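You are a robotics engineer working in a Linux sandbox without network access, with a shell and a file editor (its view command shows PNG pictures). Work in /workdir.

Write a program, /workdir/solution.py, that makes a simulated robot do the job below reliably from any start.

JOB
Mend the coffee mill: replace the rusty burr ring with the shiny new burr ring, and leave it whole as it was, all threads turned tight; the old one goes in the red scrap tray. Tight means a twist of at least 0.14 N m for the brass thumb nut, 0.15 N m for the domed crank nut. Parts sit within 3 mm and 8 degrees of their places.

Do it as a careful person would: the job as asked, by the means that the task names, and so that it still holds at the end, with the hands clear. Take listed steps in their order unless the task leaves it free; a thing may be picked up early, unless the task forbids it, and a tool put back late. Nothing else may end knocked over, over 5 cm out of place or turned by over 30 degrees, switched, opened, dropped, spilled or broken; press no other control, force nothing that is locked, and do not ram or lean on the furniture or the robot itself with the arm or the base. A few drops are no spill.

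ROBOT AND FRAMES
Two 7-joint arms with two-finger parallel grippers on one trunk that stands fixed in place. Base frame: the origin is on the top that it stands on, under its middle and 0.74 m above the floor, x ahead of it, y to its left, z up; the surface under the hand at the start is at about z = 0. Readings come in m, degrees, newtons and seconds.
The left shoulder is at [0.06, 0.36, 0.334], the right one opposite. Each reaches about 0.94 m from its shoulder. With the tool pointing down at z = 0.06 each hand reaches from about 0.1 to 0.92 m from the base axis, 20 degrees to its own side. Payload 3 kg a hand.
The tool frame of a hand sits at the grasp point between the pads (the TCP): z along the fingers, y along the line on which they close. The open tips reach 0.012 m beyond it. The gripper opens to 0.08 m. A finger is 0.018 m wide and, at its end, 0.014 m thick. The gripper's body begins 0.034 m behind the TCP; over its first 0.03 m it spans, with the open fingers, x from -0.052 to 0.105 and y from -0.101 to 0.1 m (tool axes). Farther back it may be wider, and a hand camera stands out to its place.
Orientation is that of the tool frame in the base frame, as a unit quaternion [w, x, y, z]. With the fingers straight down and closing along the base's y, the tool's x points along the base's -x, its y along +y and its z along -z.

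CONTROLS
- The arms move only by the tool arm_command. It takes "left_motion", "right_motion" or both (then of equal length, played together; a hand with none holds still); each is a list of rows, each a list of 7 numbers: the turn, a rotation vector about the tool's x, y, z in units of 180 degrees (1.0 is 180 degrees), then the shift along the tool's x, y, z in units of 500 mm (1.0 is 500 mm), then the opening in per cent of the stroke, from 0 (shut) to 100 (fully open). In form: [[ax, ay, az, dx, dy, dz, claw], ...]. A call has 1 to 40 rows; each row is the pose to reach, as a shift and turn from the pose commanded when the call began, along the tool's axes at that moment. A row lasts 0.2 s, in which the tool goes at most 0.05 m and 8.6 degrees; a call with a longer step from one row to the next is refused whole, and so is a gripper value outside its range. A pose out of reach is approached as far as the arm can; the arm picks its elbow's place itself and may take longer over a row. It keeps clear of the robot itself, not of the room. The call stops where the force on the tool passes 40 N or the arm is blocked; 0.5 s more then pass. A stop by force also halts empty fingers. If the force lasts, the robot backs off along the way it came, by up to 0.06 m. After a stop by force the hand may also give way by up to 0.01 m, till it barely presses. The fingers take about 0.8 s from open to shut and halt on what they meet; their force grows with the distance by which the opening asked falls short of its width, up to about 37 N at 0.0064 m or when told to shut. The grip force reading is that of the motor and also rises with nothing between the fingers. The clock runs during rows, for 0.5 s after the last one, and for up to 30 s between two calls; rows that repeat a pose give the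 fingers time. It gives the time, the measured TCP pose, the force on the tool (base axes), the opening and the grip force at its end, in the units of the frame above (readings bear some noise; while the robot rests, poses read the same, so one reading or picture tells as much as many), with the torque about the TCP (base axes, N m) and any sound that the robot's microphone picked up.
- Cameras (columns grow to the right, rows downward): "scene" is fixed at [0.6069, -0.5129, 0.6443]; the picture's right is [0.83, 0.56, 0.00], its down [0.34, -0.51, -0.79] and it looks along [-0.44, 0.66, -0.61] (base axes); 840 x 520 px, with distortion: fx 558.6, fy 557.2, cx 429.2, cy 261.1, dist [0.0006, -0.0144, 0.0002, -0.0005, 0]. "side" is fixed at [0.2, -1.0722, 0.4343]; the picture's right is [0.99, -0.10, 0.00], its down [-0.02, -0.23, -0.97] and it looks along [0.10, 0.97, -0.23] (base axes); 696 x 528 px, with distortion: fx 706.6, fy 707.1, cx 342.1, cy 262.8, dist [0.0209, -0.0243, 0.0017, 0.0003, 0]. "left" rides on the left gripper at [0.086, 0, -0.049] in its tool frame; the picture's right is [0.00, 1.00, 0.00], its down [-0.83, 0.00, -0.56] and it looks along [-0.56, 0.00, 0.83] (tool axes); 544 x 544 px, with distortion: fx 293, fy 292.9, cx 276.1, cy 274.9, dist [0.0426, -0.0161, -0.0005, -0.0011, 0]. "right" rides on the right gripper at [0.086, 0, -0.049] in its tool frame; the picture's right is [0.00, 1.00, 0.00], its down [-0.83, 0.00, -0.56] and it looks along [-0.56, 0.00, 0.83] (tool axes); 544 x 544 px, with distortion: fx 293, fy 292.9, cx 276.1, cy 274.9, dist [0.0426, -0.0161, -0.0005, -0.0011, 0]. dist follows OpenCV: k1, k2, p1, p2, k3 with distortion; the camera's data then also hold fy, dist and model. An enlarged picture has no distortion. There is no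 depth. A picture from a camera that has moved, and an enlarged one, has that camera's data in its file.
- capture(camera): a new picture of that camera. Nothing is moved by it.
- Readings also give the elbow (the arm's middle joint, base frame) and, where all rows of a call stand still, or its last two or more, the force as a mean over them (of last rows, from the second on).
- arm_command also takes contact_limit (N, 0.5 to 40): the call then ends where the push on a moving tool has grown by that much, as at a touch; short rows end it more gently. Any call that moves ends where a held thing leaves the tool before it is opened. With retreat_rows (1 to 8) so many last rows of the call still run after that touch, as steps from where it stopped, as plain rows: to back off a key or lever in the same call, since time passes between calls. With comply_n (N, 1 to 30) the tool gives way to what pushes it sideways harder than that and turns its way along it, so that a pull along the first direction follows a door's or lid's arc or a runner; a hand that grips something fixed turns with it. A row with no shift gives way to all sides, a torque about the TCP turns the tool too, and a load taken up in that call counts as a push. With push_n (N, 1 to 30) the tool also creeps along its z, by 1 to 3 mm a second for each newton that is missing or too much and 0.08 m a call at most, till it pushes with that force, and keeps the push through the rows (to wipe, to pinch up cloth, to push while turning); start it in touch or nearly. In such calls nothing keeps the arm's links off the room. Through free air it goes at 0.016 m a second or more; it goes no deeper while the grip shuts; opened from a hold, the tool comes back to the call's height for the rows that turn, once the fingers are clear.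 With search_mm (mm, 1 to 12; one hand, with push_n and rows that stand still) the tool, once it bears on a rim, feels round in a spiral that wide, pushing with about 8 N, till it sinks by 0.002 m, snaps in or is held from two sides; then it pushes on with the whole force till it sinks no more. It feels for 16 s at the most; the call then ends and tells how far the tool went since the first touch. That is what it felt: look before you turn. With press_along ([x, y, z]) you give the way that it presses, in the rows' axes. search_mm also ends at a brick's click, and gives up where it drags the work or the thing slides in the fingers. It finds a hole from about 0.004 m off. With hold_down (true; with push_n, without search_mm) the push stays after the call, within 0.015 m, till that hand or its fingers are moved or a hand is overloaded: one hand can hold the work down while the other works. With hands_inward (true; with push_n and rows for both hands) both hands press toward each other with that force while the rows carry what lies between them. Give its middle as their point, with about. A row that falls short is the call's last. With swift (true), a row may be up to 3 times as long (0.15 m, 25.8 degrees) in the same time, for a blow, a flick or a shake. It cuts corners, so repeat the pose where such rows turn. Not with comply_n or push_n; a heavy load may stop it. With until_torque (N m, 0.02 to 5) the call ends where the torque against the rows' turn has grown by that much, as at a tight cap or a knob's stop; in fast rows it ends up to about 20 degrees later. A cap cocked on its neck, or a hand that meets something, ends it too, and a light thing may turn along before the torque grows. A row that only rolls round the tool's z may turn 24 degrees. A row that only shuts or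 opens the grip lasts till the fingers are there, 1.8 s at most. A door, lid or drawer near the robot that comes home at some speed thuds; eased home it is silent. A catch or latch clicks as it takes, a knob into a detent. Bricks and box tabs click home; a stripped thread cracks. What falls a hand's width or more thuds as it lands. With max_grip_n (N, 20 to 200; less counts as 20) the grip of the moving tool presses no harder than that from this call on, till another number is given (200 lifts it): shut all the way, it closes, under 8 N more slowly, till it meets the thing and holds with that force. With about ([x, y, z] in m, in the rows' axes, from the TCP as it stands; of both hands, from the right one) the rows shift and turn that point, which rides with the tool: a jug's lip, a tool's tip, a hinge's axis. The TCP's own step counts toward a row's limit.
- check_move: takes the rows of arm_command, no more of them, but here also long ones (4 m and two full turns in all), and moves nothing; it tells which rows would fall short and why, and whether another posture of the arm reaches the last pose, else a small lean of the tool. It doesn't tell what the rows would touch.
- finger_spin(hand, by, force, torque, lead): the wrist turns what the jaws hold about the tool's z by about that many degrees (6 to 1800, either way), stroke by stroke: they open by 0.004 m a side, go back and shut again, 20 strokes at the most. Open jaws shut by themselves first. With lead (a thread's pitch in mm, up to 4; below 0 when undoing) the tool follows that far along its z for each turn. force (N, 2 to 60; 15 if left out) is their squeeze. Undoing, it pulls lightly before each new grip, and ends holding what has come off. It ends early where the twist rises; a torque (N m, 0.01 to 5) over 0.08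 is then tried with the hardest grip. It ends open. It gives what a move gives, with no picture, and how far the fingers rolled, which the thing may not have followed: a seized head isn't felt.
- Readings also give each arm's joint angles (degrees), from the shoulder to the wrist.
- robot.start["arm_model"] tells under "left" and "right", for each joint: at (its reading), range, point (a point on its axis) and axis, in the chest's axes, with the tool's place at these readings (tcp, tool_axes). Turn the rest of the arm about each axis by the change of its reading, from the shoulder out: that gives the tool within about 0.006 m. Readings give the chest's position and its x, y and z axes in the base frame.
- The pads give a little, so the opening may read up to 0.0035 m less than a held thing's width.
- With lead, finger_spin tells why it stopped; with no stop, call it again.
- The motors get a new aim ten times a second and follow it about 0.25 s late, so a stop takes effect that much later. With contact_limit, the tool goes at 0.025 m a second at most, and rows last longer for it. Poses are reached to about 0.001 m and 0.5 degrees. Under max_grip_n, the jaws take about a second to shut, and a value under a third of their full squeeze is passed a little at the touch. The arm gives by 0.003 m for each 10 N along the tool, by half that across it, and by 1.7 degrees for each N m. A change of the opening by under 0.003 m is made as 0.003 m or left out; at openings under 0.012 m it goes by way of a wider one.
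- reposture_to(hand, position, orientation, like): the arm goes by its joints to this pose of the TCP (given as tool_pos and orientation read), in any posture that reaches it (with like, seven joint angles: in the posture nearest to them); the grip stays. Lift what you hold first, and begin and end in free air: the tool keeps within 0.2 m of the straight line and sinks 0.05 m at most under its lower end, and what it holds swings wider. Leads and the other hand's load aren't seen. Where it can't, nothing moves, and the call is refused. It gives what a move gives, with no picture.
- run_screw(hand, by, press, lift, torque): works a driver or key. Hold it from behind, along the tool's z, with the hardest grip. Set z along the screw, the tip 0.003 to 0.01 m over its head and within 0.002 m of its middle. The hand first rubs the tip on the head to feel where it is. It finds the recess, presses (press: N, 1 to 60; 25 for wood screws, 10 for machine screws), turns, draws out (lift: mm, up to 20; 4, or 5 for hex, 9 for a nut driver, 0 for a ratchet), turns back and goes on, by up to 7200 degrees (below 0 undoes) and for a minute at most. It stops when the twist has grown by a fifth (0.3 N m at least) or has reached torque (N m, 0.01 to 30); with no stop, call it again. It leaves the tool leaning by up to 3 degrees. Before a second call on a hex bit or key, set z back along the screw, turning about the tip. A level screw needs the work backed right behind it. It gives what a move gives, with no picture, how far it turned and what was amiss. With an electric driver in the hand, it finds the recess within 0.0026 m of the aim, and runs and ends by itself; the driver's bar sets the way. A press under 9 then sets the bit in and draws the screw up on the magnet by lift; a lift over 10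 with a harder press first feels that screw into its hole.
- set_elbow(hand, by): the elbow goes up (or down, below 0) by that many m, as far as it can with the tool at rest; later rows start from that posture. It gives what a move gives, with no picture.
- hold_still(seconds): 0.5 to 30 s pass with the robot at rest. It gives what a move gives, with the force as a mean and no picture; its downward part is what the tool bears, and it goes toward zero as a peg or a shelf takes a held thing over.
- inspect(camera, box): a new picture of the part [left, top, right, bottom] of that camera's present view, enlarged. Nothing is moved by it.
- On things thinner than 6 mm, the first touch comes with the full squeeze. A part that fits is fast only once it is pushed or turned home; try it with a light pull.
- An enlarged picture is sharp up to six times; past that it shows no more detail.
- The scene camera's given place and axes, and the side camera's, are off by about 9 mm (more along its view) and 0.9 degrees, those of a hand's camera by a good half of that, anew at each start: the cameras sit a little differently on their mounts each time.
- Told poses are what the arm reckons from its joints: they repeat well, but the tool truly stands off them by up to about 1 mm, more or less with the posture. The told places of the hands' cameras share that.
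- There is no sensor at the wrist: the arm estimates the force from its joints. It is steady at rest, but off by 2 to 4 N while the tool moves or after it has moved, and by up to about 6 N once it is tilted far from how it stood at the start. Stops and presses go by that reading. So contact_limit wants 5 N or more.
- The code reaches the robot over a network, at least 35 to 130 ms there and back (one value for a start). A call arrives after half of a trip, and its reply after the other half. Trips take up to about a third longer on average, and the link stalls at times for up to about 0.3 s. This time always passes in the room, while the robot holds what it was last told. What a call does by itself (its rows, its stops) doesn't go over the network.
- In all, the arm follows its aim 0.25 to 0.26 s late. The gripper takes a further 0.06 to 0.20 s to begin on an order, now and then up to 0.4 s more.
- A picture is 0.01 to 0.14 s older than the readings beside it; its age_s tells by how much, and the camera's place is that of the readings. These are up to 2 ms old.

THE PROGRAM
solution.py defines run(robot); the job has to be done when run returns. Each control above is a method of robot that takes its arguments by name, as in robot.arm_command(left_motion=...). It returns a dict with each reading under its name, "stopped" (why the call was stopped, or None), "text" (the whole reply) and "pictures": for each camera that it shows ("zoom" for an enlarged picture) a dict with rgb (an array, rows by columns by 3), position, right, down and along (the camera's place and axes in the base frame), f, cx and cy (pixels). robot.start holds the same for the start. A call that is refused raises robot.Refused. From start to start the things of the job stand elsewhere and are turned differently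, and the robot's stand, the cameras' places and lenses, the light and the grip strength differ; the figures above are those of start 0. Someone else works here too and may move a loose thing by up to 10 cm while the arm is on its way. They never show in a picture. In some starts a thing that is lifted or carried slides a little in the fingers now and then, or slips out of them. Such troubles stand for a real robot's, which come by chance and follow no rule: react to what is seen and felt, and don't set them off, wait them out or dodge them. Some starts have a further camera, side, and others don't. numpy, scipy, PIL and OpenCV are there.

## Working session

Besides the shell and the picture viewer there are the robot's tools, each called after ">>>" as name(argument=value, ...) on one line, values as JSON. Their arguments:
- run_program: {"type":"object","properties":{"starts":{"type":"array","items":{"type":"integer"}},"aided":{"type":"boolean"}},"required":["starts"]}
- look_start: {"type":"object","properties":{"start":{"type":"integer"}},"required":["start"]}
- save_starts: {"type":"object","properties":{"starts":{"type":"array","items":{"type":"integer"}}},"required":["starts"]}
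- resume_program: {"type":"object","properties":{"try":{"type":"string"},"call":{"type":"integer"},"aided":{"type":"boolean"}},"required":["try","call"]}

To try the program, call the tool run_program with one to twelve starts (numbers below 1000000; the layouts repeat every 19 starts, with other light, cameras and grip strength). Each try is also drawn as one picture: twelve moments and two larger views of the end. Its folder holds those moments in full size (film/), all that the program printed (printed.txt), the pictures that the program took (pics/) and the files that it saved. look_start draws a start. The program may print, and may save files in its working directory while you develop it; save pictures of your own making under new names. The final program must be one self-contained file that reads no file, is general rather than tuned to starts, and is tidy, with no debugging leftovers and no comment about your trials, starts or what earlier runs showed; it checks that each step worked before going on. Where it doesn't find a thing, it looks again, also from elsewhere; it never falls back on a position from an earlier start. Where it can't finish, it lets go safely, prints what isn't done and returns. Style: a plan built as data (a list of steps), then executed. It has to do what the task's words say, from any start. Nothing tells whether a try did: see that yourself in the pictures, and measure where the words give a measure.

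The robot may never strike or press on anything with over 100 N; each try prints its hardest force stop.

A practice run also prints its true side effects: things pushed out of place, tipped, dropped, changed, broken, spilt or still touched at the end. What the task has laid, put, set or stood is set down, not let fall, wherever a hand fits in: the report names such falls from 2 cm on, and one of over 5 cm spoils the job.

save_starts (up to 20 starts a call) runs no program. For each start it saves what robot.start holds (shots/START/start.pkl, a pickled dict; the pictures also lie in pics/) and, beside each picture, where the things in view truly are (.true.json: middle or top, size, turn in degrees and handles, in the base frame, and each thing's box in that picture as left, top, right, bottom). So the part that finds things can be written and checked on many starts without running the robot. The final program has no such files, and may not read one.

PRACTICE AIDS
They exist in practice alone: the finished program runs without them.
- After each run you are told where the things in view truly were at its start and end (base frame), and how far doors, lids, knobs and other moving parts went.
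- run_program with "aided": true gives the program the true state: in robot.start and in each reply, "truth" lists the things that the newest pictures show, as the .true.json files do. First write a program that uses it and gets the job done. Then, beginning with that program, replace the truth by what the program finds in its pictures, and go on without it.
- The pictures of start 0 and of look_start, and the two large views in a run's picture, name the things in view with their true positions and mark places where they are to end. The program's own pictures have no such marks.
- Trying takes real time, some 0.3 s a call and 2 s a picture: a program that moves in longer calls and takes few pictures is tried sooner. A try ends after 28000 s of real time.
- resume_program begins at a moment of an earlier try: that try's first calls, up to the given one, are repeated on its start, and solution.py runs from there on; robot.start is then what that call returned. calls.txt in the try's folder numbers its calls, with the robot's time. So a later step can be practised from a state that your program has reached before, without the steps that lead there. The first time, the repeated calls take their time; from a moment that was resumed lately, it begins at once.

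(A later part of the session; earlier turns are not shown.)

```bash
cd /workdir; ls; ls dev runs; cat dev/lib0.py; cat solution.py | tail -60; nproc; free -g
```

```text
dev
pics
runs
shots
solution.py
start0
dev:
lib0.py
mont.py
p1_geom.py

runs:
002_start9
003_start3
004_start3
005_start3
006_start0
008_start3
009_start3
010_start3
011_start3
012_start3
013_start3
import numpy as np, cv2, json
from scipy.spatial.transform import Rotation as Rot, Slerp
def q2R(q): return Rot.from_quat([q[1],q[2],q[3],q[0]]).as_matrix()
def R2q(R):
    x,y,z,w=Rot.from_matrix(R).as_quat(); return [float(w),float(x),float(y),float(z)]
def Rz(d): return Rot.from_euler('z',d,degrees=True).as_matrix()
def Ry(d): return Rot.from_euler('y',d,degrees=True).as_matrix()
def Rx(d): return Rot.from_euler('x',d,degrees=True).as_matrix()
DOWN=np.diag([-1.,1,-1])
def down(yaw,pitch=0): return Rz(yaw)@DOWN@Ry(pitch)
class Bot:
    def __init__(s,robot):
        s.r=robot; s.last=robot.start; s.claw={'left':100,'right':100}
    def pose(s,h): return np.array(s.last[h+'_tool_pos']),q2R(s.last[h+'_orientation'])
    def call(s,name,**k):
        r=getattr(s.r,name)(**k)
        if 'left_tool_pos' in r: s.last=r
        return r
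    def show(s,h,r,tag=''):
        print(tag,'t',r['time'],'pos',r[h+'_tool_pos'],'q',r[h+'_orientation'],'F',r[h+'_ft_force'],'T',r[h+'_wrist_torque'],'w',r[h+'_gripper_width'],r[h+'_gripper_force'],'J',r[h+'_joint angles'],'stop',r['stopped'])
    def rows(s,h,p,R,claw=None,step=0.04,ang=7.5,hold=0):
        p0,R0=s.pose(h)
        if p is None: p=p0
        if R is None: R=R0
        if claw is None: claw=s.claw[h]
        s.claw[h]=claw
        d=R0.T@(np.array(p)-p0); rv=Rot.from_matrix(R0.T@R).as_rotvec()
        n=int(max(1,np.ceil(np.linalg.norm(d)/step),np.ceil(np.degrees(np.linalg.norm(rv))/ang)))
        rows=[[*(rv*i/n/np.pi),*(d*i/n/0.5),claw] for i in range(1,n+1)]
        rows+= [rows[-1]]*hold
        return [[float(v) for v in r] for r in rows]
    def move(s,h,p=None,R=None,claw=None,step=0.04,ang=7.5,hold=0,**k):
        r=s.call('arm_command',**{h+'_motion':s.rows(h,p,R,claw,step,ang,hold)},**k)
        return r
def truth(r,name):
    t=r['truth']
    if isinstance(t,dict): t=t.get('things',t)
    return [x for x in t if x['name']==name]
def extra(r):
    return ' | '.join(l for l in r['text'].split('\n') if not l.startswith(('left_','right_','chest','time','head')))
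def tr(r,*names):
    for x in r['truth']:
        if any(n in x['name'] for n in names): print('   T',x['name'],x.get('centre'),x['yaw'],x.get('tilt'),x.get('foot_top_z'))
def look_at(eye,target,up=(0,0,1)):
    """tool pose whose camera is at eye and looks at target; picture-up = up"""
    a=np.array(target,float)-eye; a/=np.linalg.norm(a)
    r=np.cross(a,up); r/=np.linalg.norm(r); d=np.cross(a,r)
    C=np.array([r,d,a]).T
    Ct=np.array([[0,1,0],[-0.8259,0,-0.5639],[-0.5639,0,0.8259]]).T
    R=C@Ct.T
    return np.array(eye)-R@np.array([0.086,0,-0.049]),R
def strokes(n,deg,shut,opened,pitch=0.001,z0=0.0,a0=0.0,last_hold=False):
    """rows for n strokes of deg (positive tightens), starting open at the stroke's start"""
    rows=[];k=int(np.ceil(abs(deg)/23.9)); z=z0
    row=lambda a,z,c:[0,0,a/180,0,0,z/0.5,c]
    for s in range(n):
        rows.append(row(a0,z,shut))
        dz=deg/360*pitch
        for i in range(1,k+1): rows.append(row(a0+deg*i/k,z+dz*i/k,shut))
        z+=dz
        rows.append(row(a0+deg,z,shut))
        if last_hold and s==n-1: break
        rows.append(row(a0+deg,z,opened))
        for i in range(1,k+1): rows.append(row(a0+deg*(k-i)/k,z,opened))
        rows.append(row(a0,z,opened))
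    return rows
def proj(p,X):
    d=np.asarray(X,float)-p['position']; z=d@p['along']
    return np.stack([p['cx']+p['f']*(d@p['right'])/z,p['cy']+p['f']*(d@p['down'])/z],-1)
class Hand:
    def __init__(s,robot,h):
        s.r=robot; s.h=h
        s.last=robot.start if h+'_tool_pos' in robot.start else robot.hold_still(seconds=0.5)
        s.yaw=90.; s.sync(); s.claw=s.last[h+'_gripper_width']/0.0008
    def meas(s): return np.array(s.last[s.h+'_tool_pos']),q2R(s.last[s.h+'_orientation'])
    def sync(s):
        s.p,s.R=s.meas(); y=np.degrees(np.arctan2(-s.R[0,1],s.R[1,1])); s.yaw=s.yaw+(y-s.yaw+180)%360-180
    def show(s,tag=''):
        r=s.last;h=s.h;p,R=s.meas(); e=np.degrees(Rot.from_matrix(R@s.R.T).as_rotvec())
        print(f"{tag} t{r['time']} p{np.round(p,4)} err{np.round((p-s.p)*1000,1)} {np.round(e,1)} yaw{s.yaw:.0f} F{r[h+'_ft_force']} T{r[h+'_wrist_torque']} w{r[h+'_gripper_width']} {r[h+'_gripper_force']} J{np.round(r[h+'_joint angles']).astype(int).tolist()}",r['stopped'] or '',extra(r).split('joints allow')[0][:-6])
    def play(s,pts,tag='',**k):
        """pts: list of (p,yaw,claw)"""
        rows=[]
        for p,yaw,c in pts:
            rv=Rot.from_matrix(s.R.T@down(yaw)).as_rotvec()
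            n=np.linalg.norm(rv); want=-np.radians(yaw-s.yaw)
            if n>1e-6 and abs(rv[2]-want)>np.pi: rv=rv*(n-2*np.pi)/n
            rows.append([*map(float,rv/np.pi),*map(float,s.R.T@(np.array(p)-s.p)/0.5),float(c)])
        s.last=s.r.arm_command(**{s.h+'_motion':rows},**k)
        s.claw=pts[-1][2]
        if s.last['stopped'] or 'out of reach' in s.last['text']:
            s.yaw=pts[-1][1]; s.sync()
        else: s.p=np.array(pts[-1][0],float); s.yaw=pts[-1][1]; s.R=down(s.yaw)
        if tag is not None: s.show(tag)
        return s.last
    def line(s,p0,y0,p,yaw,c,step=0.04,ang=8):
        p0=np.array(p0);p=np.array(p)
        n=int(max(1,np.ceil(np.linalg.norm(p-p0)/step),np.ceil(abs(yaw-y0)/ang)))
        return [(p0+(p-p0)*i/n,y0+(yaw-y0)*i/n,c) for i in range(1,n+1)]
    def go(s,p=None,yaw=None,w=None,step=0.04,ang=8,hold=0,tag='go',**k):
        pts=s.line(s.p,s.yaw,s.p if p is None else p,s.yaw if yaw is None else yaw,s.claw if w is None else w/0.0008,step,ang)
        return s.play(pts+[pts[-1]]*hold,tag,**k)
    def dz(s,d,**k): return s.go(s.p+[0,0,d],**k)
    def strokes(s,n,deg,ws,wo,back=True,pitch=0.001,**k):
        """deg>0 loosens (yaw grows)"""
        pts=[];p=s.p.copy();y=s.yaw;a,o=ws/0.0008,wo/0.0008
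        for i in range(n):
            q=p+[0,0,deg/360*pitch]
            pts+=[(p,y,a)]+s.line(p,y,q,y+deg,a,ang=23.9)+[(q,y+deg,a)]
            if back or i<n-1: pts+=[(q,y+deg,o)]+s.line(q,y+deg,q,y,o,ang=23.9)
            p=q
        return s.play(pts,'strokes',**k)
    def spin(s,**k):
        s.last=s.r.finger_spin(hand=s.h,**k); s.sync(); s.claw=s.last[s.h+'_gripper_width']/0.0008; s.show('spin'); print(extra(s.last))
    def zoom(s,X=None,half=105):
        if X is None: u=(276,410)
        else:
            p,R=s.meas(); d=R.T@(np.array(X)-p)-[0.086,0,-0.049]; z=d@[-0.5639,0,0.8259]
            u=(276+293*d[1]/z,275+293*(d@[-0.8259,0,-0.5639])/z)
        u=np.clip(u,half,544-half)
        return s.r.inspect(camera=s.h,box=[int(u[0]-half),int(u[1]-half),int(u[0]+half),int(u[1]+half)])
def fixed_zoom(robot,cam,X,half):
    S=robot.capture(camera=cam)['pictures'][cam]; u=proj(S,X); H_,W_=S['rgb'].shape[:2]; hy=half*H_/W_
    return robot.inspect(camera=cam,box=[int(u[0]-half),int(u[1]-hy),int(u[0]+half),int(u[1]+hy)])
class Kin:
    def __init__(s,start,h):
        m=start['arm_model'][h]; s.at=np.radians(m['at']); s.rng=np.radians(m['range'])
        C=np.array(start['chest axes']).T; o=np.array(start['chest position'])
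        s.pt=np.array(m['point'])@C.T+o; s.ax=np.array(m['axis'])@C.T; s.ax/=np.linalg.norm(s.ax,axis=1)[:,None]
        s.tcp=C@m['tcp']+o; s.Rt=C@np.array(m['tool_axes']).T
    def fk(s,q):
        R=np.eye(3);t=np.zeros(3);P=[];A=[]
        for i in range(7):
            P.append(R@s.pt[i]+t);A.append(R@s.ax[i])
            Ri=Rot.from_rotvec(s.ax[i]*(q[i]-s.at[i])).as_matrix()
            t=t+R@(s.pt[i]-Ri@s.pt[i]); R=R@Ri
        return R@s.tcp+t,R@s.Rt,np.array(P),np.array(A)
    def ik(s,p,R,q0,j3=None,it=100):
        q=np.array(q0,float)
        if j3 is not None: q[2]=j3
        for _ in range(it):
            x,Rx_,P,A=s.fk(q); e=np.r_[p-x,0.3*Rot.from_matrix(R@Rx_.T).as_rotvec()]
            if np.linalg.norm(e)<1e-4: return q
            J=np.r_[np.cross(A,x-P).T,0.3*A.T]
            if j3 is not None: J[:,2]=0
            d=J.T@np.linalg.solve(J@J.T+1e-4*np.eye(6),e); d*=min(1,0.3/np.abs(d).max())
            q=np.clip(q+d,s.rng[:,0],s.rng[:,1])
        return None
def repo(H,K,p,yaw):
    p=np.array(p,float); sh=K.pt[0]; az=np.degrees(np.arctan2(p[1]-sh[1],p[0]-sh[0])); sg=1 if H.h=='right' else -1
    q=K.ik(p,down(yaw),np.radians([sg*az,0,0,130,0,50,sg*(az-yaw)]),0.0)
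    H.last=H.r.reposture_to(hand=H.h,position=p.tolist(),orientation=R2q(down(yaw)),like=np.degrees(q).tolist()); H.p=p;H.yaw=yaw;H.R=down(yaw); H.show('repo')
def kin(h): return Kin({'arm_model': {'left': {'at': [-18.2, -23.7, -0.48, 140.03, -0.21, 63.66, -18.55], 'range': [[-164.0, 164.0], [-99.0, 99.0], [-164.0, 164.0], [6.0, 174.0], [-164.0, 164.0], [-33.0, 179.0], [-209.0, 119.0]], 'point': [[0.06, 0.36, 0.0], [0.06, 0.36, 0.0], [-0.0607, 0.3203, 0.2894], [0.0109, 0.3446, 0.3225], [0.3718, 0.4659, 0.2262], [0.3718, 0.4659, 0.2262], [0.4552, 0.4939, 0.1192]], 'axis': [[0.0, 0.0, -1.0], [-0.3123, 0.95, 0.0], [0.3818, 0.1255, -0.9157], [-0.3195, 0.9476, -0.0033], [-0.8497, -0.285, 0.4436], [-0.318, 0.9481, -0.0001], [-0.0002, 0.0, 1.0]], 'slides': [False, False, False, False, False, False, False], 'tcp': [0.4553, 0.4939, 0.0192], 'tool_axes': [[-1.0, 0.0001, -0.0002], [0.0001, 1.0, 0.0], [0.0002, 0.0, -1.0]]}, 'right': {'at': [25.69, 13.66, 5.26, 88.35, -1.26, 78.06, 31.08], 'range': [[-164.0, 164.0], [-99.0, 99.0], [-164.0, 164.0], [6.0, 174.0], [-164.0, 164.0], [-33.0, 179.0], [-209.0, 119.0]], 'point': [[0.06, -0.36, 0.0], [0.06, -0.36, 0.0], [0.1273, -0.3276, 0.3071], [0.1959, -0.2862, 0.2877], [0.5333, -0.0851, 0.2888], [0.5333, -0.0851, 0.2888], [0.6086, -0.0397, 0.1818]], 'axis': [[0.0, 0.0, 1.0], [-0.4336, 0.9011, 0.0], [0.2128, 0.1024, 0.9717], [-0.5121, 0.8587, 0.0217], [0.8379, 0.5049, -0.2072], [-0.5161, 0.8565, 0.0001], [-0.0003, 0.0, -1.0]], 'slides': [False, False, False, False, False, False, False], 'tcp': [0.6086, -0.0397, 0.0818], 'tool_axes': [[-1.0, 0.0002, 0.0003], [0.0002, 1.0, 0.0], [-0.0003, 0.0, -1.0]]}}, 'chest axes': [[1.0, 0.0, 0.0], [0.0, 1.0, 0.0], [0.0, 0.0, 1.0]], 'chest position': [0.0001, 0.0004, 0.3341]},h)
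    def strokes(s,n,deg,ws,wo,back=True,pitch=0.001,**k):
        """deg>0 loosens (yaw grows)"""
        pts=[];p=s.p.copy();y=s.yaw;a,o=ws/0.0008,wo/0.0008
        for i in range(n):
            q=p+[0,0,deg/360*pitch]
            pts+=[(p,y,a)]+s.line(p,y,q,y+deg,a,ang=23.9)+[(q,y+deg,a)]
            if back or i<n-1: pts+=[(q,y+deg,o)]+s.line(q,y+deg,q,y,o,ang=23.9)
            p=q
        return s.play(pts,'strokes',**k)
    def spin(s,**k):
        s.last=s.r.finger_spin(hand=s.h,**k); s.sync(); s.claw=s.last[s.h+'_gripper_width']/0.0008; s.show('spin'); print(extra(s.last))
    def zoom(s,X=None,half=105):
        if X is None: u=(276,410)
        else:
            p,R=s.meas(); d=R.T@(np.array(X)-p)-[0.086,0,-0.049]; z=d@[-0.5639,0,0.8259]
            u=(276+293*d[1]/z,275+293*(d@[-0.8259,0,-0.5639])/z)
        u=np.clip(u,half,544-half)
        return s.r.inspect(camera=s.h,box=[int(u[0]-half),int(u[1]-half),int(u[0]+half),int(u[1]+half)])
def fixed_zoom(robot,cam,X,half):
    S=robot.capture(camera=cam)['pictures'][cam]; u=proj(S,X); H_,W_=S['rgb'].shape[:2]; hy=half*H_/W_
    return robot.inspect(camera=cam,box=[int(u[0]-half),int(u[1]-hy),int(u[0]+half),int(u[1]+hy)])
class Kin:
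    def __init__(s,start,h):
        m=start['arm_model'][h]; s.at=np.radians(m['at']); s.rng=np.radians(m['range'])
        C=np.array(start['chest axes']).T; o=np.array(start['chest position'])
        s.pt=np.array(m['point'])@C.T+o; s.ax=np.array(m['axis'])@C.T; s.ax/=np.linalg.norm(s.ax,axis=1)[:,None]
        s.tcp=C@m['tcp']+o; s.Rt=C@np.array(m['tool_axes']).T
    def fk(s,q):
        R=np.eye(3);t=np.zeros(3);P=[];A=[]
        for i in range(7):
            P.append(R@s.pt[i]+t);A.append(R@s.ax[i])
            Ri=Rot.from_rotvec(s.ax[i]*(q[i]-s.at[i])).as_matrix()
            t=t+R@(s.pt[i]-Ri@s.pt[i]); R=R@Ri
        return R@s.tcp+t,R@s.Rt,np.array(P),np.array(A)
    def ik(s,p,R,q0,j3=None,it=100):
        q=np.array(q0,float)
        if j3 is not None: q[2]=j3
        for _ in range(it):
            x,Rx_,P,A=s.fk(q); e=np.r_[p-x,0.3*Rot.from_matrix(R@Rx_.T).as_rotvec()]
            if np.linalg.norm(e)<1e-4: return q
            J=np.r_[np.cross(A,x-P).T,0.3*A.T]
            if j3 is not None: J[:,2]=0
            d=J.T@np.linalg.solve(J@J.T+1e-4*np.eye(6),e); d*=min(1,0.3/np.abs(d).max())
            q=np.clip(q+d,s.rng[:,0],s.rng[:,1])
        return None
def repo(H,K,p,yaw):
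    p=np.array(p,float); sh=K.pt[0]; az=np.degrees(np.arctan2(p[1]-sh[1],p[0]-sh[0])); sg=1 if H.h=='right' else -1
    q=K.ik(p,down(yaw),np.radians([sg*az,0,0,130,0,50,sg*(az-yaw)]),0.0)
    H.last=H.r.reposture_to(hand=H.h,position=p.tolist(),orientation=R2q(down(yaw)),like=np.degrees(q).tolist()); H.p=p;H.yaw=yaw;H.R=down(yaw); H.show('repo')
def kin(h): return Kin({'arm_model': {'left': {'at': [-18.2, -23.7, -0.48, 140.03, -0.21, 63.66, -18.55], 'range': [[-164.0, 164.0], [-99.0, 99.0], [-164.0, 164.0], [6.0, 174.0], [-164.0, 164.0], [-33.0, 179.0], [-209.0, 119.0]], 'point': [[0.06, 0.36, 0.0], [0.06, 0.36, 0.0], [-0.0607, 0.3203, 0.2894], [0.0109, 0.3446, 0.3225], [0.3718, 0.4659, 0.2262], [0.3718, 0.4659, 0.2262], [0.4552, 0.4939, 0.1192]], 'axis': [[0.0, 0.0, -1.0], [-0.3123, 0.95, 0.0], [0.3818, 0.1255, -0.9157], [-0.3195, 0.9476, -0.0033], [-0.8497, -0.285, 0.4436], [-0.318, 0.9481, -0.0001], [-0.0002, 0.0, 1.0]], 'slides': [False, False, False, False, False, False, False], 'tcp': [0.4553, 0.4939, 0.0192], 'tool_axes': [[-1.0, 0.0001, -0.0002], [0.0001, 1.0, 0.0], [0.0002, 0.0, -1.0]]}, 'right': {'at': [25.69, 13.66, 5.26, 88.35, -1.26, 78.06, 31.08], 'range': [[-164.0, 164.0], [-99.0, 99.0], [-164.0, 164.0], [6.0, 174.0], [-164.0, 164.0], [-33.0, 179.0], [-209.0, 119.0]], 'point': [[0.06, -0.36, 0.0], [0.06, -0.36, 0.0], [0.1273, -0.3276, 0.3071], [0.1959, -0.2862, 0.2877], [0.5333, -0.0851, 0.2888], [0.5333, -0.0851, 0.2888], [0.6086, -0.0397, 0.1818]], 'axis': [[0.0, 0.0, 1.0], [-0.4336, 0.9011, 0.0], [0.2128, 0.1024, 0.9717], [-0.5121, 0.8587, 0.0217], [0.8379, 0.5049, -0.2072], [-0.5161, 0.8565, 0.0001], [-0.0003, 0.0, -1.0]], 'slides': [False, False, False, False, False, False, False], 'tcp': [0.6086, -0.0397, 0.0818], 'tool_axes': [[-1.0, 0.0002, 0.0003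], [0.0002, 1.0, 0.0], [-0.0003, 0.0, -1.0]]}}, 'chest axes': [[1.0, 0.0, 0.0], [0.0, 1.0, 0.0], [0.0, 0.0, 1.0]], 'chest position': [0.0001, 0.0004, 0.3341]},h)
def run(robot):
    H=Hand(robot,'right'); H.yaw=135; H.sync(); K=kin('right')
    c=np.array([0.275,0.170,0]); B=c+Rz(161)@[0.068,0,0]
    repo(H,K,B+[0,0,0.24],113); H.go(B+[0,0,0.15],w=0.034)
    for z in (0.127,0.124,0.121,0.118,0.115):
        H.go(B+[0,0,z],tag=None)
        for k in range(2):
            H.go(yaw=208.5,ang=23.9,tag=None); H.go(yaw=113,ang=23.9,tag=None)
        H.show(str(z)); tr(H.last,'box','thumb')
    for y in (137,161,185,208.5): H.go(yaw=y,ang=23.9)
2
               total        used        free      shared  buff/cache   available
Mem:               3           0           3           0           0           3
Swap:              0           0           0
```

```bash
cd /workdir; cat dev/p1_geom.py; cat /tmp/ana.py
```

```text
"""Mend the coffee mill: strip it, swap the burr ring, build it up again and tighten the nuts."""
import cv2
import numpy as np
from scipy.spatial.transform import Rotation

# ---------------------------------------------------------------- frames

UP = np.array([0.0, 0.0, 1.0])
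FINGERS_DOWN = np.diag([-1.0, 1.0, -1.0])


def vec(x, y, z=0.0):
    return np.array([x, y, z], float)


def turn(axis, degrees):
    return Rotation.from_euler(axis, degrees, degrees=True).as_matrix()


def heading(degrees):
    return vec(np.cos(np.radians(degrees)), np.sin(np.radians(degrees)))


def bearing(v):
    return np.degrees(np.arctan2(v[1], v[0]))


def wrap(degrees, period=360.0):
    return (degrees + period / 2) % period - period / 2


def unit(v):
    return v / np.maximum(np.linalg.norm(v, axis=-1, keepdims=True), 1e-12)


def level_gap(a, b):
    return float(np.hypot(a[0] - b[0], a[1] - b[1]))


def rotvec(R):
    return Rotation.from_matrix(R).as_rotvec()


class Pose:
    """A rigid frame: origin p and axes R."""

    def __init__(self, p, R=np.eye(3)):
        self.p, self.R = np.array(p, float), np.array(R, float)

    def __matmul__(self, other):
        return Pose(self.p + self.R @ other.p, self.R @ other.R)

    def inv(self):
        return Pose(-self.R.T @ self.p, self.R.T)

    def out(self, points):
        return np.asarray(points, float) @ self.R.T + self.p

    def into(self, points):
        return (np.asarray(points, float) - self.p) @ self.R

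    def shifted(self, by):
        return Pose(self.p + by, self.R)

    def raised(self, dz):
        return self.shifted(dz * UP)

    def at_height(self, z):
        return self.raised(z - self.p[2])

    def spun(self, degrees):
        """Turned about the vertical through its own origin."""
        return Pose(self.p, turn('z', degrees) @ self.R)

    def toward(self, other, share):
        step = Rotation.from_rotvec(share * rotvec(self.R.T @ other.R)).as_matrix()
        return Pose(self.p + share * (other.p - self.p), self.R @ step)

    def angle_to(self, other):
        return float(np.degrees(np.linalg.norm(rotvec(self.R.T @ other.R))))

    @property
    def yaw(self):
        return bearing(self.R[:, 0])

    @property
    def tilt(self):
        return float(np.degrees(np.arccos(np.clip(self.R[2, 2], -1, 1))))


def standing(p, yaw=0.0):
    return Pose(p, turn('z', yaw))


def tool(p, yaw, tilt=0.0):
    """Fingers down, the camera looking toward yaw; a positive tilt swings the camera up over the TCP."""
    return Pose(p, turn('z', yaw) @ FINGERS_DOWN @ turn('y', tilt))


# ---------------------------------------------------------------- arm kinematics and clearance

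class Chain:
    """Forward and inverse kinematics of one arm, for many postures at once."""

    def __init__(self, start, side):
        model = start['arm_model'][side]
        chest = Pose(start['chest position'], np.array(start['chest axes']).T)
        self.at, self.limits = np.radians(model['at']), np.radians(model['range'])
        self.points, self.axes = chest.out(model['point']), unit(np.array(model['axis']) @ chest.R.T)
        self.tcp = chest @ Pose(model['tcp'], Rotation.from_matrix(np.array(model['tool_axes']).T).as_matrix())
        self.shoulder = self.points[0]

    def forward(self, Q):
        R, t = np.tile(np.eye(3), (len(Q), 1, 1)), np.zeros((len(Q), 3))
        points, axes = [], []
        for i, (point, axis) in enumerate(zip(self.points, self.axes)):
            points.append(R @ point + t)
            axes.append(R @ axis)
            K, a = np.cross(np.eye(3), axis), (Q[:, i] - self.at[i])[:, None, None]
            R = R @ (np.eye(3) + np.sin(a) * K + (1 - np.cos(a)) * (K @ K))
            t = points[-1] - R @ point
        return R @ self.tcp.p + t, R @ self.tcp.R, np.stack(points, 1), np.stack(axes, 1)

    def solve(self, goal, Q, rounds=25):
        """Postures near Q that reach the goal, and which of them do."""
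        for _ in range(rounds):
            p, R, points, axes = self.forward(Q)
            error = np.c_[goal.p - p, 0.3 * rotvec(goal.R @ R.transpose(0, 2, 1))]
            reached = np.linalg.norm(error, axis=1) < 5e-4
            if reached.all():
                break
            J = np.concatenate([np.cross(axes, p[:, None] - points), 0.3 * axes], 2)
            step = (J @ np.linalg.solve(J.transpose(0, 2, 1) @ J + 1e-4 * np.eye(6), error[..., None]))[..., 0]
            step *= np.minimum(1, 0.5 / (np.abs(step).max(1, keepdims=True) + 1e-9))
            Q = np.clip(Q + step, self.limits[:, 0], self.limits[:, 1])
        return Q, reached

    def seeds(self, goal):
        """Elbow-up postures with several swivels, wrist bends and rolls, as starts for solve."""
        facing = np.radians(bearing(goal.p - self.shoulder)) * np.sign(self.axes[0][2])
        return np.array([[facing - s, 0.3, s, 2.1, w, 0.7, r] for s in (-0.7, 0.0, 0.5, 1.0)
                         for w in (-1.6, 0.0, 1.6) for r in (-2.9, -0.8, 1.3)])

    def slack(self, Q):
        """Degrees left to the nearest joint limit."""
        return np.degrees(np.minimum(Q - self.limits[:, 0], self.limits[:, 1] - Q).min(1))

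    def balls(self, Q):
        """Centres of the balls (radii LINK_RADII) that stand for the links from the upper arm to the wrist."""
        p, R, points, axes = self.forward(Q)
        shoulder, upper, elbow, wrist = points[:, 0], points[:, 2], points[:, 3], points[:, 4]
        back = -R[:, :, 2]
        bend = elbow + unit(np.cross(axes[:, 3], axes[:, 4])) * 0.0825
        bend = wrist + axes[:, 4] * ((bend - wrist) * axes[:, 4]).sum(1, keepdims=True)
        return np.stack([0.5 * (shoulder + upper), upper, elbow, bend, 0.67 * bend + 0.33 * wrist,
                         0.33 * bend + 0.67 * wrist, wrist, p + 0.24 * back, p + 0.19 * back, p + 0.14 * back], 1)


LINK_RADII = np.array([0.07, 0.08, 0.1, 0.075, 0.065, 0.075, 0.085, 0.055, 0.055, 0.048])


def hand_balls(width):
    """Centres (tool frame) and radii of the balls that stand for the gripper and its camera."""
    balls = [(0, y, z, 0.023) for y in np.linspace(-0.08, 0.08, 9) for z in (-0.055, -0.085)]
    balls += [(0.091, 0, -0.064, 0.021), (0.06, 0, -0.085, 0.01), (-0.04, 0, -0.058, 0.018), (-0.04, 0, -0.074, 0.018)]
    balls += [(0, -0.065, -0.127, 0.03), (0, 0.07, -0.118, 0.02)]
    for s in (-1, 1):
        balls += [(0, s * (width / 2 + 0.007), 0.002, 0.01), (0, s * (width / 2 + 0.016), -0.022, 0.012)]
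    balls = np.array(balls)
    return balls[:, :3], balls[:, 3]


def box_distance(points, pose, low, high):
    local = pose.into(points)
    d = np.maximum(np.array(low) - local, local - np.array(high))
    return np.linalg.norm(np.maximum(d, 0), axis=-1) + np.minimum(d.max(-1), 0)


def post_distance(points, foot, radius, height):
    across = np.hypot(points[..., 0] - foot[0], points[..., 1] - foot[1]) - radius
    above = points[..., 2] - height
    return np.hypot(np.maximum(across, 0), np.maximum(above, 0)) + np.minimum(np.maximum(across, above), 0)


def rod_distance(points, a, b, radius):
    share = np.clip((points - a) @ (b - a) / ((b - a) @ (b - a)), 0, 1)
    return np.linalg.norm(points - a - share[..., None] * (b - a), axis=-1) - radius


def trunk_distance(points):
    """Distance to the robot's head mast and its foot."""
    return np.minimum.reduce([post_distance(points, (0, 0), 0.046, 0.1),
                              box_distance(points, Pose((0, 0, 0)), (-0.09, -0.025, 0.085), (0.072, 0.025, 0.118)),
                              rod_distance(points, vec(0, 0, 0.1), vec(-0.16, 0, 1.0), 0.02)])


def pedestal_distance(points, shoulder):
    """Distance to the foot and the upright first link of an arm."""
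    foot = Pose(shoulder * [1, 1, 0])
    return np.minimum.reduce([post_distance(points, shoulder, 0.065, 0.4), post_distance(points, shoulder, 0.08, 0.1),
                              box_distance(points, foot, (-0.16, -0.095, 0), (0.0, 0.095, 0.08)),
                              np.linalg.norm(points - shoulder, axis=-1) - 0.105])


LEAFLET_HALF_WIDTH, LEAFLET_DEPTH, LEAFLET_HEIGHT = 0.21, 0.193, 0.265


def leaflet_distance(points, pose):
    """Distance to the leaning leaflet; its frame lies on the middle of its lower edge, with y pointing behind it."""
    local = pose.into(points)
    face = local @ unit(vec(0, -LEAFLET_HEIGHT, LEAFLET_DEPTH))
    block = box_distance(points, pose, (-LEAFLET_HALF_WIDTH, 0, 0), (LEAFLET_HALF_WIDTH, LEAFLET_DEPTH, LEAFLET_HEIGHT))
    return np.maximum(face - 0.003, block)
import sys,json,glob,pickle,time
sys.path.insert(0,'/workdir/dev')
from p1_geom import *
def truth(s):
    th={}
    for f in glob.glob(f'/workdir/shots/{s}/pics/*.true.json'):
        for t in json.load(open(f))['things']: th[t['name']]=t
    return th
def evaluate(K,O,path,leaf,width=0.04):
    Q,ok=K.solve(path[0],K.seeds(path[0]),40); Q=Q[ok]
    if not len(Q): return None
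    Q0=Q.copy(); slack=np.full(len(Q),999.); clear=np.full(len(Q),1.)
    hb,hr=hand_balls(width)
    for g in path:
        Q,ok=K.solve(g,Q,10); slack=np.minimum(slack,np.where(ok,K.slack(Q),-1))
        B=K.balls(Q); 
        d=np.minimum.reduce([trunk_distance(B),pedestal_distance(B,O.shoulder),leaflet_distance(B,leaf),B[...,2]])-LINK_RADII
        d2=pedestal_distance(B[:,5:],K.shoulder)-LINK_RADII[5:]
        P=g.out(hb); h=(np.minimum.reduce([trunk_distance(P),pedestal_distance(P,O.shoulder),pedestal_distance(P,K.shoulder),leaflet_distance(P,leaf)])-hr).min()
        clear=np.minimum(clear,np.minimum(np.minimum(d.min(1),d2.min(1)),h))
    sc=np.minimum(slack/15,1)*1+np.minimum(clear/0.04,1)-0.002*np.abs(np.degrees(Q0[:,2]))-0.001*np.abs(np.degrees(Q0[:,4]))-5*(slack<1)-5*(clear<0)
    i=sc.argmax(); return round(slack[i]),round(clear[i]*1000),np.round(np.degrees(Q0[i])).astype(int).tolist()
if __name__=='__main__':
  for s in range(19):
    st=pickle.load(open(f'/workdir/shots/{s}/start.pkl','rb')); T=truth(s)
    K={h:Chain(st,h) for h in('left','right')}
    c=vec(*T['coffee mill box']['centre'][:2]); y=T['coffee mill box']['yaw']
    l=T['leaflet']; leaf=standing(vec(*l['centre'][:2]),l['yaw'])@Pose((0,-0.0965,0))
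    print('==',s,c[:2],y)
    t0=time.time()
    for h,o in(('right','left'),('left','right')):
        f=lambda path:evaluate(K[h],K[o],path,leaf)
        g=lambda r:'-' if r is None or r[0]<1 else f'{r[0]}/{r[1]}'
        ring=[f([tool(c+z*UP+0.006*heading(y+a),y+a,45) for z in(0.22,0.16,0.106)]) for a in(0,180)]
        nuts=[f([tool(c+0.068*heading(y+45+b)+z*UP,y+45+a+d) for z,d in((0.22,0),(0.115,0),(0.115,-48),(0.115,0),(0.115,48))]) for b in(0,180) for a in(0,180)]
        print('  ',h,'ring',[g(r) for r in ring],ring[0] and ring[0][2],'nuts',[g(r) for r in nuts])
```

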